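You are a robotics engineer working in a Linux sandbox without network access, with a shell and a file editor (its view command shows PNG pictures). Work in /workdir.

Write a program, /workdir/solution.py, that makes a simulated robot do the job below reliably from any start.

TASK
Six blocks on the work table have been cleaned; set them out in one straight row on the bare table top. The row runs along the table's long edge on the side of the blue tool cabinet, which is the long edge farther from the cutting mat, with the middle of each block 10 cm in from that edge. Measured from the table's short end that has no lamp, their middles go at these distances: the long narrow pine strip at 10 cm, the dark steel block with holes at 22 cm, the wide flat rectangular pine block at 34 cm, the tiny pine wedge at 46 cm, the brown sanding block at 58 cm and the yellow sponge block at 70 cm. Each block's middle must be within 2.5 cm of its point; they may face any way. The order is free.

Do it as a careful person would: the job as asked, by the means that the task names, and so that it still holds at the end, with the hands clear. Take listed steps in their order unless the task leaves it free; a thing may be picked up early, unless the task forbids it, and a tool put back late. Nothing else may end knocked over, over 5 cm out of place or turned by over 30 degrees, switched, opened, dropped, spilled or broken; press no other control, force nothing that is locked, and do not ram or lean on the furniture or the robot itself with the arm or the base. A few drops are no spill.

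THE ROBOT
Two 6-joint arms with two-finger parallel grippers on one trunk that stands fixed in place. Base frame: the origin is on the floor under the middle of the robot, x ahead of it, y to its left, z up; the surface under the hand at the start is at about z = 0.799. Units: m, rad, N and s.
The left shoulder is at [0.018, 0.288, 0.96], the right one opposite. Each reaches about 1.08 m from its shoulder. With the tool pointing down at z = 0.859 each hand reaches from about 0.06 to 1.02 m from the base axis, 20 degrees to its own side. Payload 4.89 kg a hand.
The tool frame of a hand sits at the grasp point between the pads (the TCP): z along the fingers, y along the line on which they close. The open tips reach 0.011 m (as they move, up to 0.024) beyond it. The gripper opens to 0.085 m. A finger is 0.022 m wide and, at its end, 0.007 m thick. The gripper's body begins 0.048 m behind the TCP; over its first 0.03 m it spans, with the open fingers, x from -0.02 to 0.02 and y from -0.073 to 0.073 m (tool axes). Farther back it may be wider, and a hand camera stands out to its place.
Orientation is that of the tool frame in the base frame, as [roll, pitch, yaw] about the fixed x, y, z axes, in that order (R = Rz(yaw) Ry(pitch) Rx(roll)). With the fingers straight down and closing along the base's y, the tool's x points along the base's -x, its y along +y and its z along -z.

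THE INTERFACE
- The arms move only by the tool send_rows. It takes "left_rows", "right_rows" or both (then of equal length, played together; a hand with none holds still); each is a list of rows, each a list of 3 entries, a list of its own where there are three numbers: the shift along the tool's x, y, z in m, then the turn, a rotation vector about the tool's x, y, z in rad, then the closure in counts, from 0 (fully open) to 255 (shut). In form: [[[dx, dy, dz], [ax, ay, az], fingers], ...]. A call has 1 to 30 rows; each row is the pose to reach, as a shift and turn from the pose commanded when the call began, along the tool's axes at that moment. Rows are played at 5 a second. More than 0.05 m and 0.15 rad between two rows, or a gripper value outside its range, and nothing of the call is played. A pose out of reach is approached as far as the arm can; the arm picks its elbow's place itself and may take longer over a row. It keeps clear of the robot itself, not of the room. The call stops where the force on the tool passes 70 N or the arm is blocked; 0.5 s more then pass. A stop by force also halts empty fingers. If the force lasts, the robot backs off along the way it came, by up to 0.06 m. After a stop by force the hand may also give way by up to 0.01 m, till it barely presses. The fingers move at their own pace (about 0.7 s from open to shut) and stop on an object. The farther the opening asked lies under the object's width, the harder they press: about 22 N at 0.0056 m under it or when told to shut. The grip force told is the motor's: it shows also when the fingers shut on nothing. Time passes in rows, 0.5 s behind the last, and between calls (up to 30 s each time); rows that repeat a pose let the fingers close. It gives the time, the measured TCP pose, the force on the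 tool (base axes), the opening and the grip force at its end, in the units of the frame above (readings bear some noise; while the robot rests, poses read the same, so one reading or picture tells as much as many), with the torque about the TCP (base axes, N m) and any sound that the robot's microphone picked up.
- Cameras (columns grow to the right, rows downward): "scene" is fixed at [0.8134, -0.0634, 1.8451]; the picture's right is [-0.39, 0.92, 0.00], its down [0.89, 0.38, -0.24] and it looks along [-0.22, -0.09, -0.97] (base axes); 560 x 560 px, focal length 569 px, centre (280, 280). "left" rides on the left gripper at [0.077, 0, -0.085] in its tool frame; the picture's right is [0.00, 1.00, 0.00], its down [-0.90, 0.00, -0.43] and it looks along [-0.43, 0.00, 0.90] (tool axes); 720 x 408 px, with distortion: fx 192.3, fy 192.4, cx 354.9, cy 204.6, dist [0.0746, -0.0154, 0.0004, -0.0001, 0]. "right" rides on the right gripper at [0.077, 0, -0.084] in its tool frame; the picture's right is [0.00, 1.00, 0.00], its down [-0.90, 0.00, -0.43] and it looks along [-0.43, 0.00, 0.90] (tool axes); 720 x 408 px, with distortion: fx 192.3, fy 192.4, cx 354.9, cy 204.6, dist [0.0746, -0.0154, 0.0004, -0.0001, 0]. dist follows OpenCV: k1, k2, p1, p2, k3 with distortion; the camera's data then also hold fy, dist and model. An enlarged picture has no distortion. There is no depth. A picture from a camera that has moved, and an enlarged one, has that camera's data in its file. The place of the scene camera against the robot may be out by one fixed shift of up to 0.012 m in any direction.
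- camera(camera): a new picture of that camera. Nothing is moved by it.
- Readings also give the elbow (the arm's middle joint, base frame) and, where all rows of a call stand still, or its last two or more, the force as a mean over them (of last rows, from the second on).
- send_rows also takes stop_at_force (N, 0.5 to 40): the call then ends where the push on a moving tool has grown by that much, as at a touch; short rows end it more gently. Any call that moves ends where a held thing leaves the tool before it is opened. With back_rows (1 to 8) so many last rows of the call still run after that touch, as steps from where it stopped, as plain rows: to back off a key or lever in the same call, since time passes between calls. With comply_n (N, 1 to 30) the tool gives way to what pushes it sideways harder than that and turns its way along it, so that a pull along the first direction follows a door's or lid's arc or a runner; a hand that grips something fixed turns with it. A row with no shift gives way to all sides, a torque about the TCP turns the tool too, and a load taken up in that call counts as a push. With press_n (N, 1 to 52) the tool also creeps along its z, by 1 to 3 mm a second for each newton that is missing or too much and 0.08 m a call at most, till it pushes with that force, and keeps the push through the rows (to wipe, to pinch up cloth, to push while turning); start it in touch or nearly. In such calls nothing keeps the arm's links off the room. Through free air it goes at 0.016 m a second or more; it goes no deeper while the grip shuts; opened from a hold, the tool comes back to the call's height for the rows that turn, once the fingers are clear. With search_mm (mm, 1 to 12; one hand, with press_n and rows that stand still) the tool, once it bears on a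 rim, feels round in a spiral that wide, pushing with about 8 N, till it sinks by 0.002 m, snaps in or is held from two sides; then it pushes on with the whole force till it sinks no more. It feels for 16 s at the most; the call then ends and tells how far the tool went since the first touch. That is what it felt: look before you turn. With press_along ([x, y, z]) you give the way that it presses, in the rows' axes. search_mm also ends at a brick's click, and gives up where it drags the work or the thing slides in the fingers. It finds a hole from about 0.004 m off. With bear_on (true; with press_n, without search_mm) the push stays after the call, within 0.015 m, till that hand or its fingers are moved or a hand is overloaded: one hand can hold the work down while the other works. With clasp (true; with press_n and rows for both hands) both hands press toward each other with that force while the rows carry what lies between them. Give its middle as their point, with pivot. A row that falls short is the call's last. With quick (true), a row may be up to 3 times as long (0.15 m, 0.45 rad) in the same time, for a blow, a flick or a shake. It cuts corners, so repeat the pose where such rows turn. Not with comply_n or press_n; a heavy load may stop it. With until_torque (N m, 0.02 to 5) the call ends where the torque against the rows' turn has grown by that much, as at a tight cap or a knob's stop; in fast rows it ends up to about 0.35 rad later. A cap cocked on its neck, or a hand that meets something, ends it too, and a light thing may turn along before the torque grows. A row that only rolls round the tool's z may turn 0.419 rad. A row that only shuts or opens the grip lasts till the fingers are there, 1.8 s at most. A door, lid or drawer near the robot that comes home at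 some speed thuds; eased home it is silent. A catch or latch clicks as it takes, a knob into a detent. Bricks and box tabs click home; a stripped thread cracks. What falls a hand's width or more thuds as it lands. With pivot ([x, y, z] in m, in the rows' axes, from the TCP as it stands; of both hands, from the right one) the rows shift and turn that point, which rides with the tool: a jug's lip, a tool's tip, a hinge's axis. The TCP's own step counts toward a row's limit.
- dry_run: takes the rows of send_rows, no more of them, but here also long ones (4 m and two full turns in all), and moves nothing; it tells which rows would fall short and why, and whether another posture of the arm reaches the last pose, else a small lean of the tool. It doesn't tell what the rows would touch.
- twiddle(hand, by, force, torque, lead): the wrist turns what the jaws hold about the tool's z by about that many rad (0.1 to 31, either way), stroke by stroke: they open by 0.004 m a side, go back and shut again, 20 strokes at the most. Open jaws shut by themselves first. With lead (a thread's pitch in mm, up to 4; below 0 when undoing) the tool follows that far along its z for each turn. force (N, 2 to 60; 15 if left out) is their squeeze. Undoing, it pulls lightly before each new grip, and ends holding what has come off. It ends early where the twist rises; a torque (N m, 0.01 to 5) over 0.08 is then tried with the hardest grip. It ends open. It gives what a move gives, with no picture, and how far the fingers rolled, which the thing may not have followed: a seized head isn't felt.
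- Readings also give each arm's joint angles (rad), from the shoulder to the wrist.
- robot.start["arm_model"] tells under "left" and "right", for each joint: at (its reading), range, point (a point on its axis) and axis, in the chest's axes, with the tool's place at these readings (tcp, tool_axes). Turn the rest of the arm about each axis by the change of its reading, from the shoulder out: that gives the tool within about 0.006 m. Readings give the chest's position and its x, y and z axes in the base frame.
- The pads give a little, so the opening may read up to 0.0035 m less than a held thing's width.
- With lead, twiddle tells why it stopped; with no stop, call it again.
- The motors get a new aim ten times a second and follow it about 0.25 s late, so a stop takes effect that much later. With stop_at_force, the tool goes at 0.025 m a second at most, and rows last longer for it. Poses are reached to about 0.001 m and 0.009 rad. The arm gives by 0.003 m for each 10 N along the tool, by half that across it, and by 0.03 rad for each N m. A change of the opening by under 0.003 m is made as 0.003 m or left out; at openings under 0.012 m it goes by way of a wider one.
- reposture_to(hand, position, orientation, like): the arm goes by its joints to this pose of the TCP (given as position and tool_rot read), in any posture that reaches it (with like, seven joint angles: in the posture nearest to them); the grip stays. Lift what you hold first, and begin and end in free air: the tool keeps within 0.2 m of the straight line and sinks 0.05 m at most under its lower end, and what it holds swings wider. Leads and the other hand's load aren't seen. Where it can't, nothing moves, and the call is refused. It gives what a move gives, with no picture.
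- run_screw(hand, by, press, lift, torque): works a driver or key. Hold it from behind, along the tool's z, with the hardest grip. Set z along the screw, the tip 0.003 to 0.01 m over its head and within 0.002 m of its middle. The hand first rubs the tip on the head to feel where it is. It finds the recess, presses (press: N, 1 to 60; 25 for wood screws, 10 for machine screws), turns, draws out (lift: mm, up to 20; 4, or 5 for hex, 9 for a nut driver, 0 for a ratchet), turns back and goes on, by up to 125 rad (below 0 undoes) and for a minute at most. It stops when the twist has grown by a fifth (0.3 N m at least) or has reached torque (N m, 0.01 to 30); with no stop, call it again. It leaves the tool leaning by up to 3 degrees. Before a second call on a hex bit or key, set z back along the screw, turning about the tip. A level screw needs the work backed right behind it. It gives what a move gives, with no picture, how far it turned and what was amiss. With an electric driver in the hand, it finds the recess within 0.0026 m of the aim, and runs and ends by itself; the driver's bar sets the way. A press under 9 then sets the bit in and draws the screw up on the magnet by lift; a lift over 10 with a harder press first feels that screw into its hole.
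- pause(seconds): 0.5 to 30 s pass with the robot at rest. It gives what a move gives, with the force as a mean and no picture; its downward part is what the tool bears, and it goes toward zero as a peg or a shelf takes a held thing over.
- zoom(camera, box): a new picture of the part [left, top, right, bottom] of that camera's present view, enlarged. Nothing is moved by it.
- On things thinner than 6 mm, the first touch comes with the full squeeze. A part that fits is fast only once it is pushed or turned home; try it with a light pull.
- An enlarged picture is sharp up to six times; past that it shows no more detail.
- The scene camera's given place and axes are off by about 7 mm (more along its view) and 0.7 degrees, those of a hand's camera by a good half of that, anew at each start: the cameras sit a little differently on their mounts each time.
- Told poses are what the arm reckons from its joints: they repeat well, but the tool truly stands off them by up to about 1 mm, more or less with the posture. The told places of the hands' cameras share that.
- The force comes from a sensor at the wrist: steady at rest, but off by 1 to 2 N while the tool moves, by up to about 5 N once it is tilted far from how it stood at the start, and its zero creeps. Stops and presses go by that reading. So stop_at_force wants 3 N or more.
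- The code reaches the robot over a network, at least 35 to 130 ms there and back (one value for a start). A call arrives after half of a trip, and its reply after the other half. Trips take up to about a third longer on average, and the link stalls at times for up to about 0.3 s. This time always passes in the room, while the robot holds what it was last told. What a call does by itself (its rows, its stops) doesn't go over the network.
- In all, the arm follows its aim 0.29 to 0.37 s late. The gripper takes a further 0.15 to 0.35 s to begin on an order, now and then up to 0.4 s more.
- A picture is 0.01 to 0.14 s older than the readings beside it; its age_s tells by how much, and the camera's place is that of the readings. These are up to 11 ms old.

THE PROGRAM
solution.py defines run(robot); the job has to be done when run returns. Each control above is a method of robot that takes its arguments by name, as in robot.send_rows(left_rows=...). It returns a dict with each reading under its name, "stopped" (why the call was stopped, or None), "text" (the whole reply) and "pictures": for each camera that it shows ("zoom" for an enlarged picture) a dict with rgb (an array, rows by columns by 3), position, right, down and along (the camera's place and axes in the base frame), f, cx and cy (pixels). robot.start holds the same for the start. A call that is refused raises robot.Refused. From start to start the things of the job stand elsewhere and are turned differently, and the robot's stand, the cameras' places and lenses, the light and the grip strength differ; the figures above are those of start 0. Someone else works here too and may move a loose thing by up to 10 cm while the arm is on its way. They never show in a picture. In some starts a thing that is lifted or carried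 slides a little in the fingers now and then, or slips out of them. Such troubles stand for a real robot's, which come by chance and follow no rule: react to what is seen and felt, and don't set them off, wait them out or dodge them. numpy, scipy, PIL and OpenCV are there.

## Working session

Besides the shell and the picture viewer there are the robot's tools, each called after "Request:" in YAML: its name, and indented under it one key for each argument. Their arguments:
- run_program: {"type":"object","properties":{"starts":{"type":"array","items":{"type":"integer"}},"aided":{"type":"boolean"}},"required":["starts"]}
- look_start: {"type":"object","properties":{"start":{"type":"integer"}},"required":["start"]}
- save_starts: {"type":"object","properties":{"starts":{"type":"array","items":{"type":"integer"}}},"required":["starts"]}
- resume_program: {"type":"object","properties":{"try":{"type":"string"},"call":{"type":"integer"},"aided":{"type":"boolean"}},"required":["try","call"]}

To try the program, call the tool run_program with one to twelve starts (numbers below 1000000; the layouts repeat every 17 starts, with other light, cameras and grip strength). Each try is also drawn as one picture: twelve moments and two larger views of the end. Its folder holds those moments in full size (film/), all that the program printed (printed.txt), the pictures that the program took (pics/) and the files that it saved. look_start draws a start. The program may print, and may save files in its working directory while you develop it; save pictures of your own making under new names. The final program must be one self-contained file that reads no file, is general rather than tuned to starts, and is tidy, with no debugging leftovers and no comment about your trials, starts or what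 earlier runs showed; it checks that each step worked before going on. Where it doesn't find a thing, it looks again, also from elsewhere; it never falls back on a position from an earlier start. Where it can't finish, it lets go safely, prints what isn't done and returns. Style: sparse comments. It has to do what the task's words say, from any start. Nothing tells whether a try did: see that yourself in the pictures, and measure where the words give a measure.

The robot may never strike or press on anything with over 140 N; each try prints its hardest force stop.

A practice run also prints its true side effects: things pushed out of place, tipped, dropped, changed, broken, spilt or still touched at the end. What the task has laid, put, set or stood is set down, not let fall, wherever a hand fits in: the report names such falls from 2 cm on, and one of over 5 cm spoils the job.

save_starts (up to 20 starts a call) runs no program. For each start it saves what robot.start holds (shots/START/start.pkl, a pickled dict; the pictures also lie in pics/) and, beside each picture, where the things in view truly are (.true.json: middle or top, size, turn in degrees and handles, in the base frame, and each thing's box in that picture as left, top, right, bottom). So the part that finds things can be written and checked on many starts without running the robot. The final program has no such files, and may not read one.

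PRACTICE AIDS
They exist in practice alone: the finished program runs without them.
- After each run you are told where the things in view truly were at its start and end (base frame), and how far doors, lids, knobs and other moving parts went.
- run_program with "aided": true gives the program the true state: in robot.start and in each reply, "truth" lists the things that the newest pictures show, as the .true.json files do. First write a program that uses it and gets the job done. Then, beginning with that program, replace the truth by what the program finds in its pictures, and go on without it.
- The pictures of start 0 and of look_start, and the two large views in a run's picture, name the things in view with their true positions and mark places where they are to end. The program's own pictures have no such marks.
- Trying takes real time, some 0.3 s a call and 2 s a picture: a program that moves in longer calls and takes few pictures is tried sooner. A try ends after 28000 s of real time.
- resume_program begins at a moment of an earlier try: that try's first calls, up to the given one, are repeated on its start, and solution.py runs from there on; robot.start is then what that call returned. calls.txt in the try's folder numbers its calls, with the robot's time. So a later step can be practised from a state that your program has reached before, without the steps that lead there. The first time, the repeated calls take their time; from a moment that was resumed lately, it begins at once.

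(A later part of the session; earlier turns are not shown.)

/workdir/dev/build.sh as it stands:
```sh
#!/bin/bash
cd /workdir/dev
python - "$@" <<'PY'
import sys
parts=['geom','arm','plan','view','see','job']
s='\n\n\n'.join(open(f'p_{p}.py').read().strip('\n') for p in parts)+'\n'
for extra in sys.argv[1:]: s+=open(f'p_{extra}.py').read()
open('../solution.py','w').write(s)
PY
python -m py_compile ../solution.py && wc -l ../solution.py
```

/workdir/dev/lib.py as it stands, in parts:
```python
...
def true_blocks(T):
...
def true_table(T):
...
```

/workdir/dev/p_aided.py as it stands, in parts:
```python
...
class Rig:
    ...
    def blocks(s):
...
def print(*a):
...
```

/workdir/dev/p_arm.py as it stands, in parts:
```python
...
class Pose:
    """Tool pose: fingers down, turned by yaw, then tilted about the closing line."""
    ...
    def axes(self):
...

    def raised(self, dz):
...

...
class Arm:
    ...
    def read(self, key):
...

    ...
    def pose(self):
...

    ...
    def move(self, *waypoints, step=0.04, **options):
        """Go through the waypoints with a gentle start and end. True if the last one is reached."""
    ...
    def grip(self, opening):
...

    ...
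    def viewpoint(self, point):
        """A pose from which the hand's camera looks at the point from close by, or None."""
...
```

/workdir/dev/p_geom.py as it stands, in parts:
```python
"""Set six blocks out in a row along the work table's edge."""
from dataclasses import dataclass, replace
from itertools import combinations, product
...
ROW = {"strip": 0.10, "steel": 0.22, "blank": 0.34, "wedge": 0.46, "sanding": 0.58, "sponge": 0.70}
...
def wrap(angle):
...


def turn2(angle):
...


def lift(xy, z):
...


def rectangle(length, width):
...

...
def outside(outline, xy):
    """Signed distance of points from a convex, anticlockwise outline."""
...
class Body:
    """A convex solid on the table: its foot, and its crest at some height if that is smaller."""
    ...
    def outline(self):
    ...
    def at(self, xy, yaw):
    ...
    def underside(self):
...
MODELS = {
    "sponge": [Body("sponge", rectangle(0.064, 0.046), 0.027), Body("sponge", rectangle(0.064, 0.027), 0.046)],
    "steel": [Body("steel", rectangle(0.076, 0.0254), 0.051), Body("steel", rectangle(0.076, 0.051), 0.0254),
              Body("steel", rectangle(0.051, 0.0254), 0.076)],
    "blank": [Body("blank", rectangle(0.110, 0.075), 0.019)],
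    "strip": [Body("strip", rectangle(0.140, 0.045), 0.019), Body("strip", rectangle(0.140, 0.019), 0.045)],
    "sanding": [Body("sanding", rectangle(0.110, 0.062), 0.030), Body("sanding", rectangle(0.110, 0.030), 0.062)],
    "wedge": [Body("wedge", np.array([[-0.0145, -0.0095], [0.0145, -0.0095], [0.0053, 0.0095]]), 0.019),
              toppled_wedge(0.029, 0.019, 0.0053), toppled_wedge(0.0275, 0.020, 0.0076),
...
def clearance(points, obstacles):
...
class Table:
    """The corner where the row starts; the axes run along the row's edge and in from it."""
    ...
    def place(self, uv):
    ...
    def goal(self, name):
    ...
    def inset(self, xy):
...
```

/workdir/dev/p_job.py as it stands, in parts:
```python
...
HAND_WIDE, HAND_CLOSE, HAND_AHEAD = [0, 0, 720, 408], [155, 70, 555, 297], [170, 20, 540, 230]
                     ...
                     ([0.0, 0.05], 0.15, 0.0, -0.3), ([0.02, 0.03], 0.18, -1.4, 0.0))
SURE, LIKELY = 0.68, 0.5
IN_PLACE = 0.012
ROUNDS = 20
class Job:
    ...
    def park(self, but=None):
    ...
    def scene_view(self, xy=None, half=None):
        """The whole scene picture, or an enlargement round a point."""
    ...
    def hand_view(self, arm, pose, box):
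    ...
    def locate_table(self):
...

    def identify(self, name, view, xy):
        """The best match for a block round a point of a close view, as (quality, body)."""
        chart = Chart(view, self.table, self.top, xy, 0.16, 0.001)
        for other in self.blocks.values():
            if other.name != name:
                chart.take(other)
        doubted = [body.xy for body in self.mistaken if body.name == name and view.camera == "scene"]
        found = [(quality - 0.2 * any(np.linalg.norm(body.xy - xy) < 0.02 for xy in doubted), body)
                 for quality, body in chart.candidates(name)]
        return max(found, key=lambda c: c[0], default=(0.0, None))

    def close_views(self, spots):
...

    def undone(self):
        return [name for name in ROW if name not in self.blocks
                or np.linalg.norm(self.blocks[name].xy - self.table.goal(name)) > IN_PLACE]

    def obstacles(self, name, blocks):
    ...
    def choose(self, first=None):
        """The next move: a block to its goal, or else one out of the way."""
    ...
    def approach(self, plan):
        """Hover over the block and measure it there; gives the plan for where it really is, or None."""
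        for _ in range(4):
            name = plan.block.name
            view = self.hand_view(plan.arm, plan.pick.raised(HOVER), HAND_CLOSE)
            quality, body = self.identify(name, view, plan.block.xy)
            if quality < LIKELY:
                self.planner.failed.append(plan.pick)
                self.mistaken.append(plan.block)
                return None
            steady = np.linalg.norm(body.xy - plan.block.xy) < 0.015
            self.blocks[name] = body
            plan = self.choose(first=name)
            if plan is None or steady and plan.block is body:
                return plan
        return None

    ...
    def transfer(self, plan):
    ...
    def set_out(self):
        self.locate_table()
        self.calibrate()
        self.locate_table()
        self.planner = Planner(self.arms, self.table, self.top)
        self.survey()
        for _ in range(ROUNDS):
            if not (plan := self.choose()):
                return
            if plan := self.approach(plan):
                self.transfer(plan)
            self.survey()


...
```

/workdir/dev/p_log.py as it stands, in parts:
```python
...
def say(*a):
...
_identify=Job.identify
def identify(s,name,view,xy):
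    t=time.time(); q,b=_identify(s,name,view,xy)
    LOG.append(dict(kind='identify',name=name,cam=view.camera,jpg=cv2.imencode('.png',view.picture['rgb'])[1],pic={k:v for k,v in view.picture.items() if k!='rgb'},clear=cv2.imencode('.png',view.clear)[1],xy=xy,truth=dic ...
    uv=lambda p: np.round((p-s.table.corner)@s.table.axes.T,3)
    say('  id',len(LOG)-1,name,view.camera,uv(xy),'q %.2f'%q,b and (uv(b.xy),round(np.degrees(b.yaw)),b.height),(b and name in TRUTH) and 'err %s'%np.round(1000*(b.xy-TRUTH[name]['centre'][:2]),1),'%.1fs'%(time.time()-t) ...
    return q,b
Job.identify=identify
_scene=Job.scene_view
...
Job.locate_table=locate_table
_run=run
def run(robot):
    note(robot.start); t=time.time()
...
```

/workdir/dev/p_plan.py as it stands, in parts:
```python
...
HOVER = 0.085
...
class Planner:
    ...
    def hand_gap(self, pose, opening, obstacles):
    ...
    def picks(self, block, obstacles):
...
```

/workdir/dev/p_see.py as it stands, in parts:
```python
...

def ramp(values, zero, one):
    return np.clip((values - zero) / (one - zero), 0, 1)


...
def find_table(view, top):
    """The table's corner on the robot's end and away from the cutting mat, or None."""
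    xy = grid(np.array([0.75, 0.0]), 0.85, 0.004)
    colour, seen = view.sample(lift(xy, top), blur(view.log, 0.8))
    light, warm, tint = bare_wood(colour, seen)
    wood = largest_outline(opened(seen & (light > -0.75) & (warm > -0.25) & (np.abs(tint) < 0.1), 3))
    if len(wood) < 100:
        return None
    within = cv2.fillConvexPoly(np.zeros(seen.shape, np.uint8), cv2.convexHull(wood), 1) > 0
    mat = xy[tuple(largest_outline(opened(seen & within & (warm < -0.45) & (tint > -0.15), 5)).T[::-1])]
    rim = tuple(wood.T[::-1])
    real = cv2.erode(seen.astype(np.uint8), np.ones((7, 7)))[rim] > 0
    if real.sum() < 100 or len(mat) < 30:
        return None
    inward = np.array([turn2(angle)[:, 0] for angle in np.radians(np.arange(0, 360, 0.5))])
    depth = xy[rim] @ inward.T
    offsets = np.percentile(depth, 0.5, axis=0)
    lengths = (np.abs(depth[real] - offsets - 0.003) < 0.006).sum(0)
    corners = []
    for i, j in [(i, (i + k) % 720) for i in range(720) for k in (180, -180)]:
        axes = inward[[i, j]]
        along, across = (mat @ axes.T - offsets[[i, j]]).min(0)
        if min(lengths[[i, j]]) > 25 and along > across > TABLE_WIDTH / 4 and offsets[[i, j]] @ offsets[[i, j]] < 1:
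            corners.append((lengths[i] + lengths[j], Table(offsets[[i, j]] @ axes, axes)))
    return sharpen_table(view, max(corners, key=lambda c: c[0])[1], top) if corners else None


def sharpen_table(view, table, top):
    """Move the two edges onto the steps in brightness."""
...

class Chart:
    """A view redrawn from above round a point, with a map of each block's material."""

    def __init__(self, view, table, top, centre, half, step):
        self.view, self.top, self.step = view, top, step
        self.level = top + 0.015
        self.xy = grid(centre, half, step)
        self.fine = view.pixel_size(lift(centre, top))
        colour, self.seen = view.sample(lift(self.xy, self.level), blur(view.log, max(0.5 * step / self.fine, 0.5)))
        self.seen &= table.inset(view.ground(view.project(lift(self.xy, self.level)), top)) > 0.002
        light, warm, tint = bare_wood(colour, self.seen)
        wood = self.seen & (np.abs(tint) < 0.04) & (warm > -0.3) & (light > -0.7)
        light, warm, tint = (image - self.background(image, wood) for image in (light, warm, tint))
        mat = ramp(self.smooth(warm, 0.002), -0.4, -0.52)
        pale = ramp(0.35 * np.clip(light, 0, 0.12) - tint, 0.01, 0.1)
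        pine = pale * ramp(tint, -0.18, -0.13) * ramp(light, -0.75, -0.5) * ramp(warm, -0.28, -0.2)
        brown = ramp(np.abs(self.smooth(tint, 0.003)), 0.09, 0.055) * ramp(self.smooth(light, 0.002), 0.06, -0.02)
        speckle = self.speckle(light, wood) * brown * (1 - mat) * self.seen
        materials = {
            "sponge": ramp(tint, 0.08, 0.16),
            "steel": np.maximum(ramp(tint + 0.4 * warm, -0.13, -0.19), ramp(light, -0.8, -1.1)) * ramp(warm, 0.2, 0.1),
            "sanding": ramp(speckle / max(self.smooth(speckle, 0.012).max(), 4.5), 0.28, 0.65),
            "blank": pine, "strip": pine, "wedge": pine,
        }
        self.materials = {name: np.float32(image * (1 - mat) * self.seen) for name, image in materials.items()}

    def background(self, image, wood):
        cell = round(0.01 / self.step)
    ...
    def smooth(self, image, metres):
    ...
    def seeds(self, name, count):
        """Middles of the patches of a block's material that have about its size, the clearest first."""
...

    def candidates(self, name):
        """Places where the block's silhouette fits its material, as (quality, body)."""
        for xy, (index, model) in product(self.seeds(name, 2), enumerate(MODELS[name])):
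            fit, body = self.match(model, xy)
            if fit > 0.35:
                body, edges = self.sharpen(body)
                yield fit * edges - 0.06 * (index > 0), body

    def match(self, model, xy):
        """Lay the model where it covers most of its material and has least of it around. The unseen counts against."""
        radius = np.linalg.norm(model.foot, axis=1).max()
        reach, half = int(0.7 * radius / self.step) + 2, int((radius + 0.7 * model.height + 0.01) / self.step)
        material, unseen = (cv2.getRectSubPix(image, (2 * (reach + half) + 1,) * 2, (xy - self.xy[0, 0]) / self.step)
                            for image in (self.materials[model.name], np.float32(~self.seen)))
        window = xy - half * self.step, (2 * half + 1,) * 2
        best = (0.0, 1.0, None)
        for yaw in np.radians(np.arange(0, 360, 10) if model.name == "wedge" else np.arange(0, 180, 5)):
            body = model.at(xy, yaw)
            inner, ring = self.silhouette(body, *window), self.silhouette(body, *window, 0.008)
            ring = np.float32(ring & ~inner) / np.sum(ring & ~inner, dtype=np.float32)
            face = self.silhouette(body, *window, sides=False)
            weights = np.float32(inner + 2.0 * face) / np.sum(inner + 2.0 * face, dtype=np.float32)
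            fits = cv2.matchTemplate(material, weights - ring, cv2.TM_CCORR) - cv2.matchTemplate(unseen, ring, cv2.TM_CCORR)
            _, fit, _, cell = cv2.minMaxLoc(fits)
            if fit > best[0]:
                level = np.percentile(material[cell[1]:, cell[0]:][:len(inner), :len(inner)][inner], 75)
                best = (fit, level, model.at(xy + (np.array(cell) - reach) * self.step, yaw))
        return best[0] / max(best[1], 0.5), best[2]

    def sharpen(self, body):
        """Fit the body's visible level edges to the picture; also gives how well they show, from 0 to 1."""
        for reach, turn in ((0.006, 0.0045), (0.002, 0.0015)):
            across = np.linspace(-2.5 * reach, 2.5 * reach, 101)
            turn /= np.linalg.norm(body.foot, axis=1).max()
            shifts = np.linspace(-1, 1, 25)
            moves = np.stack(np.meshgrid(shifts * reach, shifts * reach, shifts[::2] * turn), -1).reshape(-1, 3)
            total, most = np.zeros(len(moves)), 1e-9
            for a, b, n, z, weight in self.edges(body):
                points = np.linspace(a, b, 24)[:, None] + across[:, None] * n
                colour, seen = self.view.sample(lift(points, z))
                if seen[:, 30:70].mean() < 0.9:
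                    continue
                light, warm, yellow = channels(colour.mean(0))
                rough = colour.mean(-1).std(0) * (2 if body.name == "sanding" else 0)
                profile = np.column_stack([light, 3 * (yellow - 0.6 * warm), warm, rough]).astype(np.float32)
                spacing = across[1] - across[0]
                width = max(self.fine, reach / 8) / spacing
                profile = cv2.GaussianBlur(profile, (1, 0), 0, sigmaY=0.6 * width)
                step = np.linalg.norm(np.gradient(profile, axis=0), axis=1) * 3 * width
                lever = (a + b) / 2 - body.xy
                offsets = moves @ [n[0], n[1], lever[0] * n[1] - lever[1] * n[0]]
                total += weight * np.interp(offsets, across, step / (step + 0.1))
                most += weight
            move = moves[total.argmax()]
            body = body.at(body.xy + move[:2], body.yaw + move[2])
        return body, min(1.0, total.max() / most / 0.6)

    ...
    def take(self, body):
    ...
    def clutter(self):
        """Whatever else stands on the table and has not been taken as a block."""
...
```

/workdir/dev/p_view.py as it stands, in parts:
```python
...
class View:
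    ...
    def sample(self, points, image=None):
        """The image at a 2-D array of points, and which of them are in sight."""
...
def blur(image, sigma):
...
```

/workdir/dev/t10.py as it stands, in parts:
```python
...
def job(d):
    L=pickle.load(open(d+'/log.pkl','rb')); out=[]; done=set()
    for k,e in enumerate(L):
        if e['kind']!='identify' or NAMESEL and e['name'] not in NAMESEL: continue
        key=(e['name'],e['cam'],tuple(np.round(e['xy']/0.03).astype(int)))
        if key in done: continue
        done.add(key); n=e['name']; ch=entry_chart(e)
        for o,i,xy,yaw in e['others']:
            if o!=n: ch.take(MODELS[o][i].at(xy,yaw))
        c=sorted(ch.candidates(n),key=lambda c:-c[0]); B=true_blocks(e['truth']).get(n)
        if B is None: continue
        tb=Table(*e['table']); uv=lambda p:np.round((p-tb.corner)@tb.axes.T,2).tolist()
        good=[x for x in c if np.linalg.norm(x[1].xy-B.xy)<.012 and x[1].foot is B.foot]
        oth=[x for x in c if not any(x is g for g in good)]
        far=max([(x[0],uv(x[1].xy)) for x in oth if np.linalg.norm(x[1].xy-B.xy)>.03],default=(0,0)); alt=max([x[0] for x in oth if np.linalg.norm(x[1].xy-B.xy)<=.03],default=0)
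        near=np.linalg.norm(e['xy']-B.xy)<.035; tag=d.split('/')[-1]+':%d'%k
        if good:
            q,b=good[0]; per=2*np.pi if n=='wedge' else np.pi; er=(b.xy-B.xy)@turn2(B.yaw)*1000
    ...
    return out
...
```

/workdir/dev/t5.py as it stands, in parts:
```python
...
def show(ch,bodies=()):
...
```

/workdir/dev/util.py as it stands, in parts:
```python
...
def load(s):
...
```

View /workdir/dev/a.png

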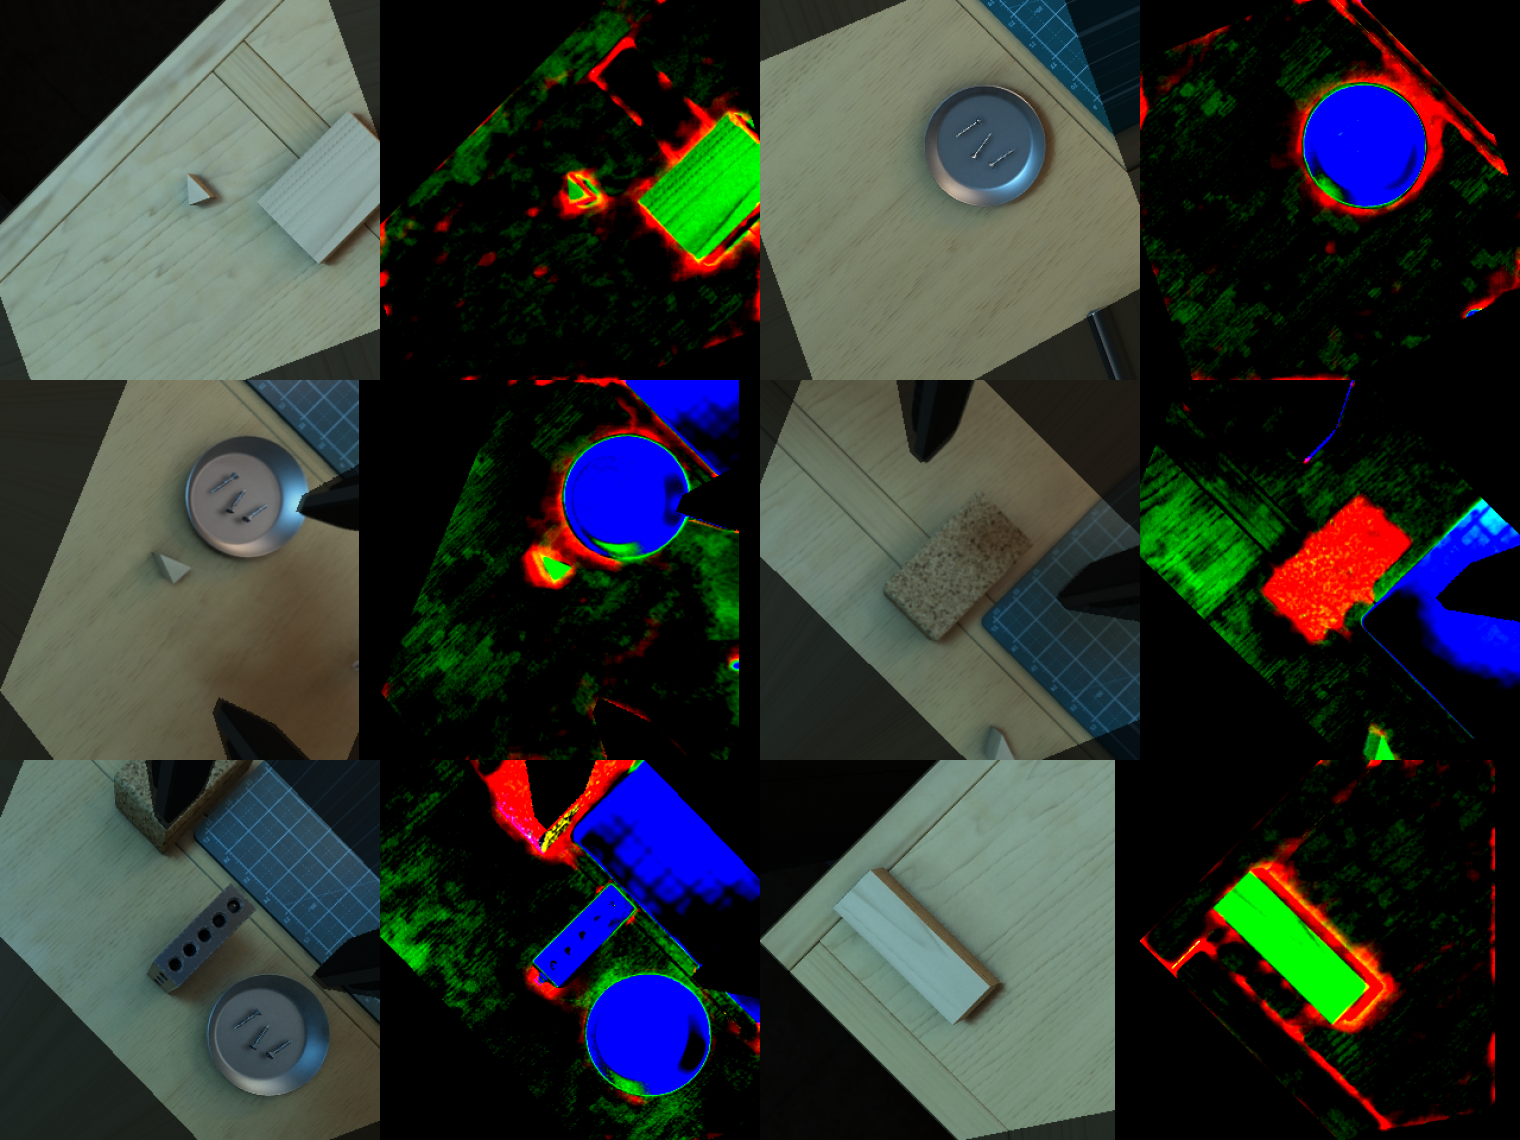

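```bash
cd /workdir; python - <<'EOF'
p='dev/p_geom.py'; s=open(p).read()
old=s[s.index('    "sponge": [Body'):s.index('    "wedge": [Body')]
new='''    "sponge": [Body("sponge", rectangle(0.064, 0.046), 0.027)],
    "steel": [Body("steel", rectangle(0.076, 0.0254), 0.051), Body("steel", rectangle(0.076, 0.051), 0.0254)],
    "sanding": [Body("sanding", rectangle(0.110, 0.062), 0.030)],
    "blank": [Body("blank", rectangle(0.110, 0.075), 0.019)],
    "strip": [Body("strip", rectangle(0.140, 0.045), 0.019)],
'''
s=s.replace(old,new); open(p,'w').write(s)
p='dev/p_see.py'; s=open(p).read()
s=s.replace("ramp(light, -0.75, -0.5) * ramp(warm, -0.28, -0.2)","ramp(light, -0.45, -0.2) * ramp(warm, -0.28, -0.2)")
s=s.replace("ramp(self.smooth(light, 0.002), 0.06, -0.02)","ramp(self.smooth(light, 0.002), 0.2, 0.1)")
s=s.replace('''        for xy, (index, model) in product(self.seeds(name, 2), enumerate(MODELS[name])):''','''        spots = [self.centre] + [xy for xy in self.seeds(name, 2) if np.linalg.norm(xy - self.centre) > 0.008]
        for xy, (index, model) in product(spots, enumerate(MODELS[name])):''')
s=s.replace("self.view, self.top, self.step = view, top, step","self.view, self.top, self.centre, self.step = view, top, centre, step")
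s=s.replace("inner + 2.0 * face","inner + SIDEW * face")
s=s.replace('''        material, unseen = (cv2''','''        doubt = np.float32(np.maximum(~self.seen, 0.4 * self.grey * (model.name == "wedge")))
        material, unseen = (cv2''').replace("(self.materials[model.name], np.float32(~self.seen))","(self.materials[model.name], doubt)")
s=s.replace('''for name, image in materials.items()}
''','''for name, image in materials.items()}
        self.grey = np.maximum(materials["steel"], mat)
''')
s=s.replace("for reach, turn in ((0.006, 0.0045), (0.002, 0.0015)):","for reach, turn in PASSES[body.name == 'sanding']:")
s=s.replace("def ramp(","SIDEW=6.0\nPASSES=[((0.004, 0.0045), (0.002, 0.0015)),((0.002, 0.003),)]\n\ndef ramp(")
open(p,'w').write(s)
p='dev/t10.py'; s=open(p).read()
s=s.replace("if o!=n: ch.take(MODELS[o][i].at(xy,yaw))","if o!=n and o!='wedge': ch.take(true_blocks(e['truth'])[o])")
s=s.replace("near=np.linalg.norm(e['xy']-B.xy)<.035","near=np.linalg.norm(e['xy']-B.xy)<.035")
open(p,'w').write(s)
EOF
cat > dev/t12.py <<'EOF'
import sys,glob,pickle; sys.path.insert(0,'/workdir/dev')
from lib import *
for d in [d for g in sys.argv[1].split(',') for d in sorted(glob.glob('/workdir/runs/'+g))]:
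    L=pickle.load(open(d+'/log.pkl','rb'))
    for k,(a,b) in enumerate(zip(L,L[1:])):
        tb=Table(*b['table']); uv=lambda p:np.round((p-tb.corner)@tb.axes.T,3)
        for n in b['truth']:
            if n in a['truth'] and 'centre' in a['truth'][n]:
                p,q=[np.array(x['truth'][n]['centre'][:2]) for x in (a,b)]
                if np.linalg.norm(p-q)>.004 and not(n in ROW and np.linalg.norm(q-tb.goal(n))<.012): print(d[-11:],k+1,b['kind'],b['cam'],b.get('name'),n,uv(p),uv(q),a['truth'][n].get('yaw'),b['truth'][n].get('yaw'))
EOF
python dev/t12.py '009*,010*' | grep -v start24; time OMP_NUM_THREADS=1 python dev/t10.py '009*,010*'
```

```text
/009_start0 69 identify right sponge wood screw [0.481 0.567] [0.797 0.361] 50.0 128.0
/009_start0 85 identify right steel wood screw [0.797 0.361] [0.476 0.548] 128.0 30.0
/009_start3 13 identify right strip wood screw [0.483 0.576] [0.478 0.557] 50.0 30.0
/009_start3 25 identify right sponge wood screw [0.478 0.557] [0.48  0.537] 30.0 -132.0
/009_start3 37 identify right sanding wood screw [0.48  0.537] [0.483 0.576] -132.0 50.0
/009_start3 73 identify right steel wood screw [0.483 0.576] [0.827 0.371] 50.0 142.0
/009_start3 74 identify right steel wood screw [0.827 0.371] [0.8   0.371] 142.0 128.0
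/009_start3 86 identify right steel wood screw [0.8   0.371] [0.827 0.371] 128.0 142.0
/009_start3 87 identify right steel wood screw [0.827 0.371] [0.8   0.371] 142.0 128.0
/009_start3 88 survey scene None wood screw [0.8   0.371] [0.827 0.371] 128.0 142.0
/009_start3 100 identify right steel wood screw [0.827 0.371] [0.8   0.371] 142.0 128.0
/009_start3 112 identify right steel wood screw [0.8   0.371] [0.827 0.371] 128.0 142.0
/009_start3 113 identify right steel wood screw [0.827 0.371] [0.8   0.371] 142.0 128.0
/009_start3 125 identify right steel wood screw [0.8   0.371] [0.827 0.371] 128.0 142.0
/009_start3 150 identify right steel wood screw [0.827 0.371] [0.8   0.371] 142.0 128.0
/009_start3 151 survey scene None wood screw [0.8   0.371] [0.827 0.371] 128.0 142.0
/009_start3 163 identify right steel wood screw [0.827 0.371] [0.8   0.371] 142.0 128.0
/009_start3 175 identify right steel wood screw [0.8   0.371] [0.827 0.371] 128.0 142.0
/009_start3 176 identify right steel wood screw [0.827 0.371] [0.8   0.371] 142.0 128.0
/009_start3 188 identify right steel wood screw [0.8   0.371] [0.827 0.371] 128.0 142.0
/009_start3 189 identify right steel wood screw [0.827 0.371] [0.8   0.371] 142.0 128.0
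/009_start3 190 survey scene None wood screw [0.8   0.371] [0.814 0.371] 128.0 135.0
/009_start3 201 identify right steel wood screw [0.814 0.371] [0.827 0.371] 135.0 142.0
/009_start3 202 identify right steel wood screw [0.827 0.371] [0.8   0.371] 142.0 128.0
/009_start3 203 survey scene None wood screw [0.8   0.371] [0.827 0.371] 128.0 142.0
/009_start3 227 identify right steel wood screw [0.827 0.371] [0.8   0.371] 142.0 128.0
/009_start3 228 survey scene None wood screw [0.8   0.371] [0.827 0.371] 128.0 142.0
/009_start3 252 identify right steel wood screw [0.827 0.371] [0.8   0.371] 142.0 128.0
010_start20 19 identify right sponge wood screw [0.478 0.552] [0.479 0.532] 30.0 -132.0
010_start20 27 identify right sanding wood screw [0.479 0.532] [0.483 0.571] -132.0 50.0
010_start20 43 identify left wedge wood screw [0.483 0.571] [0.478 0.552] 50.0 30.0
010_start20 44 survey scene None wood screw [0.478 0.552] [0.479 0.532] 30.0 -132.0
010_start21 40 survey scene None wood screw [0.482 0.567] [0.478 0.529] 50.0 -132.0
010_start21 47 identify right steel wood screw [0.478 0.529] [0.482 0.567] -132.0 50.0
010_start21 56 survey scene None wood screw [0.482 0.567] [0.478 0.529] 50.0 -132.0
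010_start21 67 identify right wedge wood screw [0.478 0.529] [0.482 0.567] -132.0 50.0
010_start21 68 survey scene None wood screw [0.482 0.567] [0.478 0.529] 50.0 -132.0
010_start22 44 identify right sponge wood screw [0.477 0.532] [0.825 0.365] -132.0 142.0
010_start22 56 identify left steel wood screw [0.825 0.365] [0.481 0.57 ] 142.0 50.0
010_start22 59 identify left steel wood screw [0.481 0.57 ] [0.798 0.365] 50.0 128.0
010_start22 71 identify left steel wood screw [0.798 0.365] [0.481 0.57 ] 128.0 50.0
010_start22 83 identify left sanding wood screw [0.481 0.57 ] [0.825 0.365] 50.0 142.0
010_start23 25 identify left wedge wood screw [0.481 0.569] [0.475 0.549] 50.0 30.0
010_start23 26 survey scene None wood screw [0.475 0.549] [0.477 0.53 ] 30.0 -132.0
010_start23 37 identify right sanding wood screw [0.477 0.53 ] [0.481 0.569] -132.0 50.0
010_start25 26 identify right sanding wood screw [0.477 0.55 ] [0.482 0.569] 30.0 50.0
010_start26 33 identify right sponge wood screw [0.482 0.567] [0.476 0.547] 50.0 30.0
010_start26 41 identify left wedge wood screw [0.476 0.547] [0.482 0.567] 30.0 50.0
010_start26 42 survey scene None wood screw [0.482 0.567] [0.477 0.529] 50.0 -132.0
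010_start26 49 identify right sanding wood screw [0.477 0.529] [0.476 0.547] -132.0 30.0
010_start26 50 survey scene None wood screw [0.476 0.547] [0.825 0.361] 30.0 142.0
010_start27 18 survey scene None wood screw [0.483 0.568] [0.478 0.53 ] 50.0 -132.0
010_start27 29 identify right sanding wood screw [0.478 0.53 ] [0.483 0.568] -132.0 50.0
010_start27 66 survey scene None wood screw [0.483 0.568] [0.826 0.362] 50.0 142.0
010_start28 26 survey scene None wood screw [0.483 0.568] [0.827 0.362] 50.0 142.0
010_start28 33 identify right blank wood screw [0.827 0.362] [0.478 0.529] 142.0 -132.0
010_start28 34 survey scene None wood screw [0.478 0.529] [0.827 0.362] -132.0 142.0
010_start28 50 identify left wedge wood screw [0.827 0.362] [0.483 0.568] 142.0 50.0
010_start28 51 survey scene None wood screw [0.483 0.568] [0.478 0.529] 50.0 -132.0
010_start29 54 identify right sanding wood screw [0.811 0.361] [0.476 0.528] 135.0 -132.0
010_start29 66 identify right sponge wood screw [0.476 0.528] [0.824 0.361] -132.0 139.0
010_start30 17 identify left steel wood screw [0.479 0.551] [0.484 0.57 ] 30.0 50.0
010_start30 49 identify right sponge wood screw [0.484 0.57 ] [0.828 0.365] 50.0 142.0
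010_start31 34 survey scene None wood screw [0.481 0.567] [0.477 0.529] 50.0 -132.0
010_start31 51 identify left wedge wood screw [0.477 0.529] [0.481 0.567] -132.0 50.0
010_start31 52 survey scene None wood screw [0.481 0.567] [0.477 0.529] 50.0 -132.0
scene sponge 34 q [0.76, 0.78, 0.81] 010_start23:11 q-alt [0.76, 0.81] 010_start23:11 far 0.00 009_start0:1 0 ex [3.66, 6.35] ey [0.91, 4.79] yaw [0.34, 1.17]
scene steel 33 q [0.82, 0.83, 0.88] 009_start0:88 q-alt [0.12, 0.44] 010_start23:48 far 0.63 010_start21:2 [0.48, 0.53] ex [0.58, 3.2] ey [0.55, 3.08] yaw [0.0, 1.07]
scene sanding 31 q [0.79, 0.83, 0.87] 010_start28:31 q-alt [0.79, 0.87] 010_start28:31 far 0.47 009_start3:34 [0.52, 0.31] ex [0.8, 6.07] ey [1.15, 4.35] yaw [0.0, 2.27]
scene blank 33 q [0.78, 0.79, 0.86] 010_start31:4 q-alt [0.78, 0.86] 010_start31:4 far 0.48 010_start28:4 [0.22, 0.36] ex [0.69, 2.25] ey [0.68, 2.32] yaw [0.0, 0.43]
scene strip 29 q [0.8, 0.83, 0.87] 010_start30:14 q-alt [0.8, 0.87] 010_start30:14 far 0.34 010_start30:4 [1.03, 0.29] ex [0.73, 4.09] ey [0.9, 4.16] yaw [0.19, 0.39]
scene wedge 33 q [0.55, 0.63, 0.73] 010_start24:85 q-alt [0.17, 0.26] 010_start29:24 far 0.59 010_start29:28 [0.95, 0.3] ex [1.1, 5.47] ey [0.49, 5.67] yaw [1.0, 117.17]
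hand sponge 14 q [0.73, 0.76, 0.79] 010_start20:19 q-alt [0.73, 0.79] 010_start20:19 far 0.00 009_start0:69 0 ex [2.7, 4.36] ey [1.35, 2.5] yaw [0.29, 1.34]
hand steel 13 q [0.82, 0.88, 0.91] 010_start22:56 q-alt [0.39, 0.55] 010_start23:45 far 0.55 010_start30:17 [0.43, 0.52] ex [0.58, 1.75] ey [0.69, 1.67] yaw [0.0, 0.0]
hand sanding 18 q [0.78, 0.85, 0.88] 010_start24:74 q-alt [0.31, 0.88] 010_start31:62 far 0.00 009_start0:24 0 ex [3.3, 5.11] ey [1.03, 2.21] yaw [0.0, 1.36]
hand blank 14 q [0.81, 0.82, 0.85] 010_start30:33 q-alt [0.81, 0.85] 010_start30:33 far 0.17 010_start24:49 [0.51, 0.09] ex [0.73, 3.06] ey [0.54, 1.28] yaw [0.0, 0.0]
hand strip 14 q [0.8, 0.84, 0.88] 010_start23:9 q-alt [0.8, 0.88] 010_start23:9 far 0.00 009_start0:11 0 ex [0.54, 1.88] ey [0.43, 1.46] yaw [0.0, 0.19]
hand wedge 16 q [0.72, 0.74, 0.78] 010_start21:67 q-alt [0.21, 0.26] 010_start27:17 far 0.51 010_start28:50 [0.44, 0.58] ex [0.45, 2.12] ey [0.5, 2.22] yaw [1.09, 2.0]
real	1m36.077s
user	2m58.955s
sys	0m0.524s
```

```bash
cd /workdir; sed -i "s/for n in b\['truth'\]:/for n in [n for n in b['truth'] if n!='wood screw']:/" dev/t12.py; grep -B2 -A2 MOVED runs/00[78]*/trace.txt | cut -c1-160; cat dev/p_see.py | sed -n '/^def sharpen_table/,/^class Chart/p' >/dev/null; python - <<'EOF'
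import sys; sys.path.insert(0,'/workdir/dev')
from lib import *
for s in range(17):
    st,T=load(s); tb=true_table(T); B=true_blocks(T)
    print(s,np.round(tb.corner,2),' '.join('%s(%.2f,%.2f)'%(n[:3],*((b.xy-tb.corner)@tb.axes.T)) for n,b in B.items()))
EOF
```

```text
runs/008_start3/trace.txt-  err [0.0009 0.0007] None
runs/008_start3/trace.txt-98.4 sanding right cost 1.1 w 0.062 o 0.085 yaw -0.79->0.79 tilt 0.00
runs/008_start3/trace.txt:  MOVED sanding [-0.005  0.068] 0.03490658503988664
runs/008_start3/trace.txt-109.1 sanding right cost 1.1 w 0.062 o 0.085 yaw -0.75->0.79 tilt 0.00
runs/008_start3/trace.txt-  grip 0.0619 30.2 [0.0, -0.3, 0.9] [-0.0001  0.0006  0.0005]
0 [0.23 0.03] str(0.18,0.19) ste(0.35,0.31) bla(0.44,0.39) wed(0.30,0.38) san(0.52,0.26) spo(0.78,0.25)
1 [0.26 0.06] str(0.10,0.31) ste(0.30,0.47) bla(0.30,0.33) wed(0.21,0.35) san(0.52,0.23) spo(0.62,0.33)
2 [0.23 0.41] str(0.19,0.51) ste(0.25,0.58) bla(0.19,0.39) wed(0.34,0.38) san(0.43,0.21) spo(0.64,0.21)
3 [0.23 0.03] str(0.09,0.34) ste(0.26,0.49) bla(0.34,0.17) wed(0.33,0.53) san(0.48,0.31) spo(0.70,0.16)
4 [0.23 0.1 ] str(0.20,0.33) ste(0.39,0.36) bla(0.36,0.29) wed(0.49,0.46) san(0.57,0.33) spo(0.59,0.23)
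5 [0.23 0.17] str(0.28,0.37) ste(0.48,0.45) bla(0.24,0.27) wed(0.48,0.29) san(0.59,0.34) spo(0.72,0.23)
6 [0.19 0.13] str(0.11,0.36) ste(0.14,0.52) bla(0.13,0.45) wed(0.48,0.44) san(0.51,0.31) spo(0.55,0.21)
7 [0.3 0.1] str(0.24,0.31) ste(0.32,0.48) bla(0.55,0.19) wed(0.43,0.29) san(0.63,0.29) spo(0.76,0.21)
8 [0.23 0.1 ] str(0.12,0.32) ste(0.14,0.51) bla(0.37,0.42) wed(0.27,0.53) san(0.43,0.21) spo(0.60,0.33)
9 [0.3 0.1] str(0.15,0.33) ste(0.31,0.38) bla(0.41,0.07) wed(0.45,0.39) san(0.62,0.30) spo(0.69,0.17)
10 [0.23 0.1 ] str(0.15,0.38) ste(0.35,0.41) bla(0.34,0.19) wed(0.37,0.54) san(0.49,0.24) spo(0.67,0.31)
11 [0.26 0.06] str(0.21,0.37) ste(0.33,0.40) bla(0.46,0.11) wed(0.39,0.55) san(0.58,0.23) spo(0.77,0.24)
12 [0.26 0.06] str(0.15,0.40) ste(0.28,0.48) bla(0.30,0.30) wed(0.34,0.42) san(0.53,0.34) spo(0.64,0.33)
13 [0.23 0.1 ] str(0.20,0.30) ste(0.39,0.37) bla(0.40,0.13) wed(0.31,0.31) san(0.55,0.33) spo(0.76,0.26)
14 [0.23 0.1 ] str(0.20,0.29) ste(0.35,0.33) bla(0.45,0.09) wed(0.41,0.42) san(0.58,0.30) spo(0.77,0.13)
15 [0.23 0.1 ] str(0.30,0.36) ste(0.35,0.41) bla(0.43,0.14) wed(0.46,0.44) san(0.61,0.18) spo(0.65,0.30)
16 [0.26 0.06] str(0.18,0.26) ste(0.44,0.30) bla(0.40,0.10) wed(0.39,0.45) san(0.64,0.22) spo(0.74,0.24)
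```

```bash
cd /workdir; python - <<'EOF'
p='dev/p_see.py'; s=open(p).read()
s=s.replace("SIDEW=6.0\nPASSES=[((0.004, 0.0045), (0.002, 0.0015)),((0.002, 0.003),)]\n\n","")
s=s.replace("inner + SIDEW * face","inner + 6.0 * face")
s=s.replace("        for reach, turn in PASSES[body.name == 'sanding']:","        faint = body.name == \"sanding\"\n        for reach, turn in [(0.002, 0.003)] if faint else [(0.004, 0.0045), (0.002, 0.0015)]:")
s=s.replace('colour.mean(-1).std(0) * (2 if body.name == "sanding" else 0)','2 * faint * colour.mean(-1).std(0)')
old=s[s.index("def sharpen_table"):s.index("class Chart")]
new='''def sharpen_table(views, table, top):
    """Move the two edges onto the steps in brightness; None if they don't show there."""
    along, across = np.arange(0.02, 0.8, 0.004), np.arange(-0.025, 0.04, 0.0005)
    terms, steps = [], []
    for view, axis in product(views, (0, 1)):
        uv = np.dstack(np.meshgrid(across, along))[..., ::1 - 2 * axis]
        red, seen = view.sample(lift(table.place(uv), top), np.exp(view.log[..., 0]))
        rise = np.gradient(blur(red, 2), axis=1)
        good = seen.all(1) & (red[:, -1] > 1.5 * red[:, 0])
        terms += [[axis == 0, axis == 1, (2 * axis - 1) * s] for s in along[good]]
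        steps += across[rise[good].argmax(1)].tolist()
    terms = np.reshape(terms, (-1, 3))
    if terms[:, :2].sum(0).min() < 20:
        return None
    fit = least_squares(lambda x: terms @ x - steps, np.zeros(3), loss="cauchy", f_scale=0.001)
    if np.median(np.abs(fit.fun)) > 0.003:
        return None
    return Table(table.place(fit.x[:2]), turn2(fit.x[2]).T @ table.axes)


'''
s=s.replace(old,new).replace("sharpen_table(view, max(","sharpen_table([view], max(")
open(p,'w').write(s)

p='dev/p_job.py'; s=open(p).read()
old=s[s.index("    def identify(self"):s.index("    def undone(self)")]
new='''    def measure_edges(self):
        """From above the table its edges show without their side faces."""
        views = []
        for xy in self.table.place([[0.2, 0.22], [0.5, 0.22]]):
            if arm := self.nearest_arm(lift(xy, self.top + 0.08)):
                views.append(self.hand_view(arm, arm.viewpoint(lift(xy, self.top + 0.08)), HAND_WIDE))
        table = sharpen_table(views, self.table, self.top)
        if table and all(np.linalg.norm(table.goal(name) - self.table.goal(name)) < 0.012 for name in ROW):
            self.table = table

    def nearest_arm(self, point):
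        return min((arm for arm in self.arms if arm.viewpoint(point)),
                   key=lambda arm: np.linalg.norm(arm.base - point), default=None)

    def identify(self, name, view, xy):
        """The best match for a block round a point of a close view."""
        chart = Chart(view, self.table, self.top, xy, 0.16, 0.001)
        for other in self.blocks.values():
            if other.name != name:
                chart.take(other)
        return max(chart.matches(name), default=Match())

    def inspect(self, name, xy):
        point = lift(xy, self.top)
        arm = self.nearest_arm(point)
        return self.identify(name, self.hand_view(arm, arm.viewpoint(point), HAND_CLOSE), xy) if arm else Match()

    def search(self, name, spots, known):
        """Look for a block in enlargements of the spots, then by hand there and all over the work area."""
        unsure = []
        for xy in spots:
            match = self.identify(name, self.scene_view(xy, 0.17), xy)
            if match.quality > SURE and not any(match.agrees(body) for body in self.mistaken):
                return match.body
            if match.quality > LIKELY and known and match.agrees(known):
                return known
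            unsure.append((match, match.body.xy if match.quality > LIKELY else xy))
        best = Match(LIKELY)
        for xy in [xy for _, xy in sorted(unsure, key=lambda pair: pair[0])[::-1]] + list(self.table.place(SEARCH_GRID)):
            match = self.inspect(name, xy)
            if match.body and match.quality < SURE and np.linalg.norm(match.body.xy - xy) > 0.04:
                match = max(match, self.inspect(name, match.body.xy))
            best = max(best, match)
            if best.quality > SURE:
                break
        return best.body

    def survey(self):
        self.park()
        chart = Chart(self.scene_view(), self.table, self.top, self.table.place([0.43, 0.4]), 0.66, 0.002)
        before, self.blocks = self.blocks, {}
        for name in MODELS:
            known = before.get(name)
            spots = ([known.xy] if known else []) + list(chart.seeds(name, 6))
            if body := self.search(name, spots, known):
                self.blocks[name] = body
                chart.take(body)
            self.park()
        self.clutter = chart.clutter()

'''
s=s.replace(old,new)
s=s.replace('''            quality, body = self.identify(name, view, plan.block.xy)
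            if quality < LIKELY:
                self.planner.failed.append(plan.pick)
                self.mistaken.append(plan.block)
                return None
            steady = np.linalg.norm(body.xy - plan.block.xy) < 0.015
            self.blocks[name] = body
            plan = self.choose(first=name)
            if plan is None or steady and plan.block is body:
                return plan
''','''            match = self.identify(name, view, plan.block.xy)
            if match.quality < LIKELY:
                self.planner.failed.append(plan.pick)
                self.mistaken.append(self.blocks.pop(name))
                return None
            steady = match.agrees(plan.block)
            self.blocks[name] = match.body
            plan = self.choose(first=name)
            if plan is None or steady and plan.block is match.body:
                return plan
''')
s=s.replace("        self.locate_table()\n        self.planner","        self.locate_table()\n        self.measure_edges()\n        self.planner")
s=s.replace("SURE, LIKELY = 0.68, 0.5\n","SEARCH_GRID = list(product((0.15, 0.35, 0.55, 0.75), (0.15, 0.35, 0.55)))\nSURE, LIKELY = 0.68, 0.5\n")
open(p,'w').write(s)

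p='dev/p_see.py'; s=open(p).read()
s=s.replace('''class Chart:''','''@dataclass(frozen=True, order=True)
class Match:
    quality: float = 0.0
    body: Body = field(default=None, compare=False)

    def agrees(self, other):
        return self.body.name == other.name and np.linalg.norm(self.body.xy - other.xy) < 0.012


class Chart:''')
s=s.replace('''    def candidates(self, name):
        """Places where the block's silhouette fits its material, as (quality, body)."""''','''    def matches(self, name):
        """Places where the block's silhouette fits its material and its edges show."""''')
s=s.replace("yield fit * edges - 0.06 * (index > 0), body","yield Match(fit * edges - 0.06 * (index > 0), body)")
s=s.replace("self.match(model, xy)","self.lay(model, xy)").replace("def match(self, model, xy):","def lay(self, model, xy):")
open(p,'w').write(s)
p='dev/p_geom.py'; s=open(p).read()
s=s.replace("import dataclass, replace","import dataclass, field, replace"); open(p,'w').write(s)
p='dev/p_log.py'; s=open(p).read()
s=s.replace("q,b=_identify(s,name,view,xy)","m=_identify(s,name,view,xy); q,b=m.quality,m.body").replace("    return q,b\n","    return m\n")
s=s.replace("_run=run\n","""_edges=Job.measure_edges
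def measure_edges(s):
    old=s.table; _edges(s); say('edges',s.table.corner.round(4),round(np.degrees(s.table.yaw),2),s.table is not old)
    if 'table' in TRUTH:
        t=TRUTH['table']; yaw=np.radians(t['yaw'])+np.pi; tt=Table(np.array(t['centre'][:2])-turn2(yaw)@[0.86,0.425],turn2(yaw).T)
        say('goalerr',[np.round(1000*(x.goal(n)-tt.goal(n))@tt.axes.T,1).tolist() for x in (old,s.table) for n in ('strip','sponge')])
Job.measure_edges=measure_edges
_run=run
""")
open(p,'w').write(s)
p='dev/t10.py'; s=open(p).read()
s=s.replace("c=sorted(ch.candidates(n),key=lambda c:-c[0])","c=sorted([(m.quality,m.body) for m in ch.matches(n)],key=lambda c:-c[0])"); open(p,'w').write(s)
EOF
cat > dev/t13.py <<'EOF'
import sys; sys.path.insert(0,'dev')
from lib import *
exec(open('dev/p_job.py').read())
from multiprocessing import Pool
class R: pass
def sim(args):
    s,seed=args
    st,T=load(s); tb=true_table(T); B=true_blocks(T); rng=np.random.default_rng(seed)
    r=R(); r.start=st; j=Job(r); j.table=tb; j.planner=Planner(j.arms,tb,.799)
    dish=Body('clutter',0.055*np.array([[np.cos(a),np.sin(a)] for a in np.arange(12)*np.pi/6]),0.025,None,tb.place([0.48,0.55]))
    case=Body('clutter',rectangle(.11,.07),.025,None,tb.place([.84,.36]),tb.yaw+np.pi/2)
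    j.clutter=[dish,case]; j.blocks=dict(B); when=rng.integers(6); moved=None; n=0
    for it in range(14):
        p=j.choose()
        if p is None: break
        if it==when and not moved:
            name=p.block.name
            for _ in range(100):
                a=rng.uniform(0,7); b=p.block.at(p.block.xy+rng.uniform(.05,.1)*np.array([np.cos(a),np.sin(a)]),p.block.yaw+rng.uniform(-.5,.5))
                if clearance(b.underside(),[o for k,o in j.blocks.items() if k!=name]+j.clutter)>.004 and all(outside(b.outline,o.xy)>0 for k,o in j.blocks.items() if k!=name) and tb.inset(b.outline).min()>0: break
            j.blocks[name]=b; moved=(name,np.round((b.xy-tb.corner)@tb.axes.T,2).tolist(),np.round(b.xy,2).tolist()); p=j.choose(name)
            if p is None: break
        j.blocks[p.block.name]=p.placed; n+=1
    return s,seed,n,j.undone(),moved
if __name__=='__main__':
    t=time.time(); res=Pool(2).map(sim,[(s,s*100+k) for s in range(17) for k in range(int(sys.argv[1]))],1)
    for r in res:
        if r[3] or r[2]>6: print(r)
    print(len(res),sum(bool(r[3]) for r in res),time.time()-t)
EOF
OMP_NUM_THREADS=1 python dev/t13.py 12
```

```text
(9, 910, 5, ['sanding'], ('sanding', [0.67, 0.28], [0.96, -0.18]))
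(11, 1111, 5, ['wedge'], ('wedge', [0.43, 0.49], [0.91, 0.1]))
204 2 238.7642195224762
```

```bash
cd /workdir; cat > dev/t14.py <<'EOF'
import sys; sys.path.insert(0,'dev')
import t13
from t13 import *
keep={}
_u=Job.undone
def u(s): keep['j']=s; return _u(s)
Job.undone=u
for a in [(9,910),(11,1111)]:
    r=sim(a); j=keep['j']; n=r[3][0]; b=j.blocks[n]; print(r,np.degrees(b.yaw))
    P=list(j.planner.picks(b,j.obstacles(n,j.blocks))); print(len(P),[(p.arm.hand,round(p.pick.yaw,2),p.pick.tilt,round(p.cost,1)) for p in P][:10])
    P=list(j.planner.picks(b,[])); print(len(P),[(p.arm.hand,round(p.pick.yaw,2),p.pick.tilt,round(p.cost,1),round(j.planner.hand_gap(p.pick,p.width+.007,j.obstacles(n,j.blocks)),4)) for p in P][:14])
EOF
OMP_NUM_THREADS=1 python dev/t14.py
```

```text
(9, 910, 5, ['sanding'], ('sanding', [0.67, 0.28], [0.96, -0.18])) 115.1823188794543
0 []
0 []
(11, 1111, 5, ['wedge'], ('wedge', [0.43, 0.49], [0.91, 0.1])) 30.241388708652142
0 []
18 [('left', np.float64(-2.61), 0.15, np.float64(1.9), np.float64(0.0004)), ('left', np.float64(-2.61), 0.3, np.float64(2.2), np.float64(-0.0003)), ('left', np.float64(-2.61), 0.45, np.float64(2.8), np.float64(-0.0006)), ('left', np.float64(-2.61), 0.6, np.float64(3.4), np.float64(-0.0007)), ('left', np.float64(-2.61), 0.75, np.float64(4.0), np.float64(-0.0005)), ('left', np.float64(0.53), -0.15, np.float64(1.7), np.float64(0.0004)), ('left', np.float64(0.53), -0.3, np.float64(2.1), np.float64(-0.0003)), ('left', np.float64(0.53), -0.45, np.float64(2.6), np.float64(-0.0006)), ('right', np.float64(0.53), -0.45, np.float64(3.0), np.float64(-0.0006)), ('left', np.float64(-0.59), -0.15, np.float64(2.1), np.float64(-0.0016)), ('left', np.float64(-0.59), -0.3, np.float64(2.6), np.float64(-0.0021)), ('left', np.float64(-0.59),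 -0.45, np.float64(3.2), np.float64(-0.0023)), ('left', np.float64(2.55), 0.15, np.float64(2.3), np.float64(-0.0016)), ('left', np.float64(2.55), 0.3, np.float64(2.8), np.float64(-0.0021))]
```

```bash
cd /workdir; cat > dev/p_mess.py <<'EOF'


# ---- development only: make a mess before the job
_survey=Job.survey; MESSED=[]
def put(s,name,xy,yaw=None,free=False):
    b=s.blocks[name]; p=s.planner.best(b,[(xy,0)],[o for o in s.obstacles(name,s.blocks) if not free or np.linalg.norm(o.outline.mean(0)-xy)>.15])
    if not p: say('mess: no plan',name); return
    if yaw: p=replace(p,place=replace(p.place,yaw=p.place.yaw+yaw))
    return p
def survey(s):
    _survey(s)
    if MESSED: return
    MESSED.append(1); mode=int(round(s.robot.start['left_position'][2]*1e4))%2
    say('mess mode',mode)
    p=put(s,'steel',s.table.place([.2,.13]))
    if p and (p:=s.approach(p)) and p.block.name=='steel':
        s.transfer(p); b=s.blocks['steel']; a=p.arm; n=turn2(b.yaw)[:,1]; yaw=wrap(b.yaw*2)/2
        a.grip(0.0); q=Pose(lift(b.xy-0.035*n,s.top+0.066),yaw)
        a.move(q.raised(.06),q); a.move(replace(q,p=q.p+lift(0.042*n,0.)),step=.008); a.move(a.pose().raised(.08)); a.grip(.085)
    _survey(s)
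    p=put(s,'wedge',s.table.place([.46,.1]))
    if p:
        a=p.arm; s.park(but=a); a.move(p.pick.raised(HOVER)); a.grip(p.opening); a.move(p.pick,stop_at_force=6); a.grip(p.width-.011)
        q=replace(p.pick,tilt=p.pick.tilt+(1.1 if p.pick.tilt>=0 else -1.1)); a.move(p.pick.raised(.09)); a.move(q.raised(.09)); a.move(q.raised(.02),stop_at_force=5); a.grip(.05); a.move(q.raised(.12),p.pick.raised(.12)); a.grip(.085)
    _survey(s)
    for name,uv in ((('sponge',[.64,.44]),) if mode else (('sanding',[.6,.39]),)):
        p=put(s,name,s.table.place(uv),0.4,True)
        if p: s.transfer(p)
    say('mess done'); s.blocks={}; _survey(s)
Job.survey=survey
EOF
dev/build.sh log mess
```

```text
1044 ../solution.py
```

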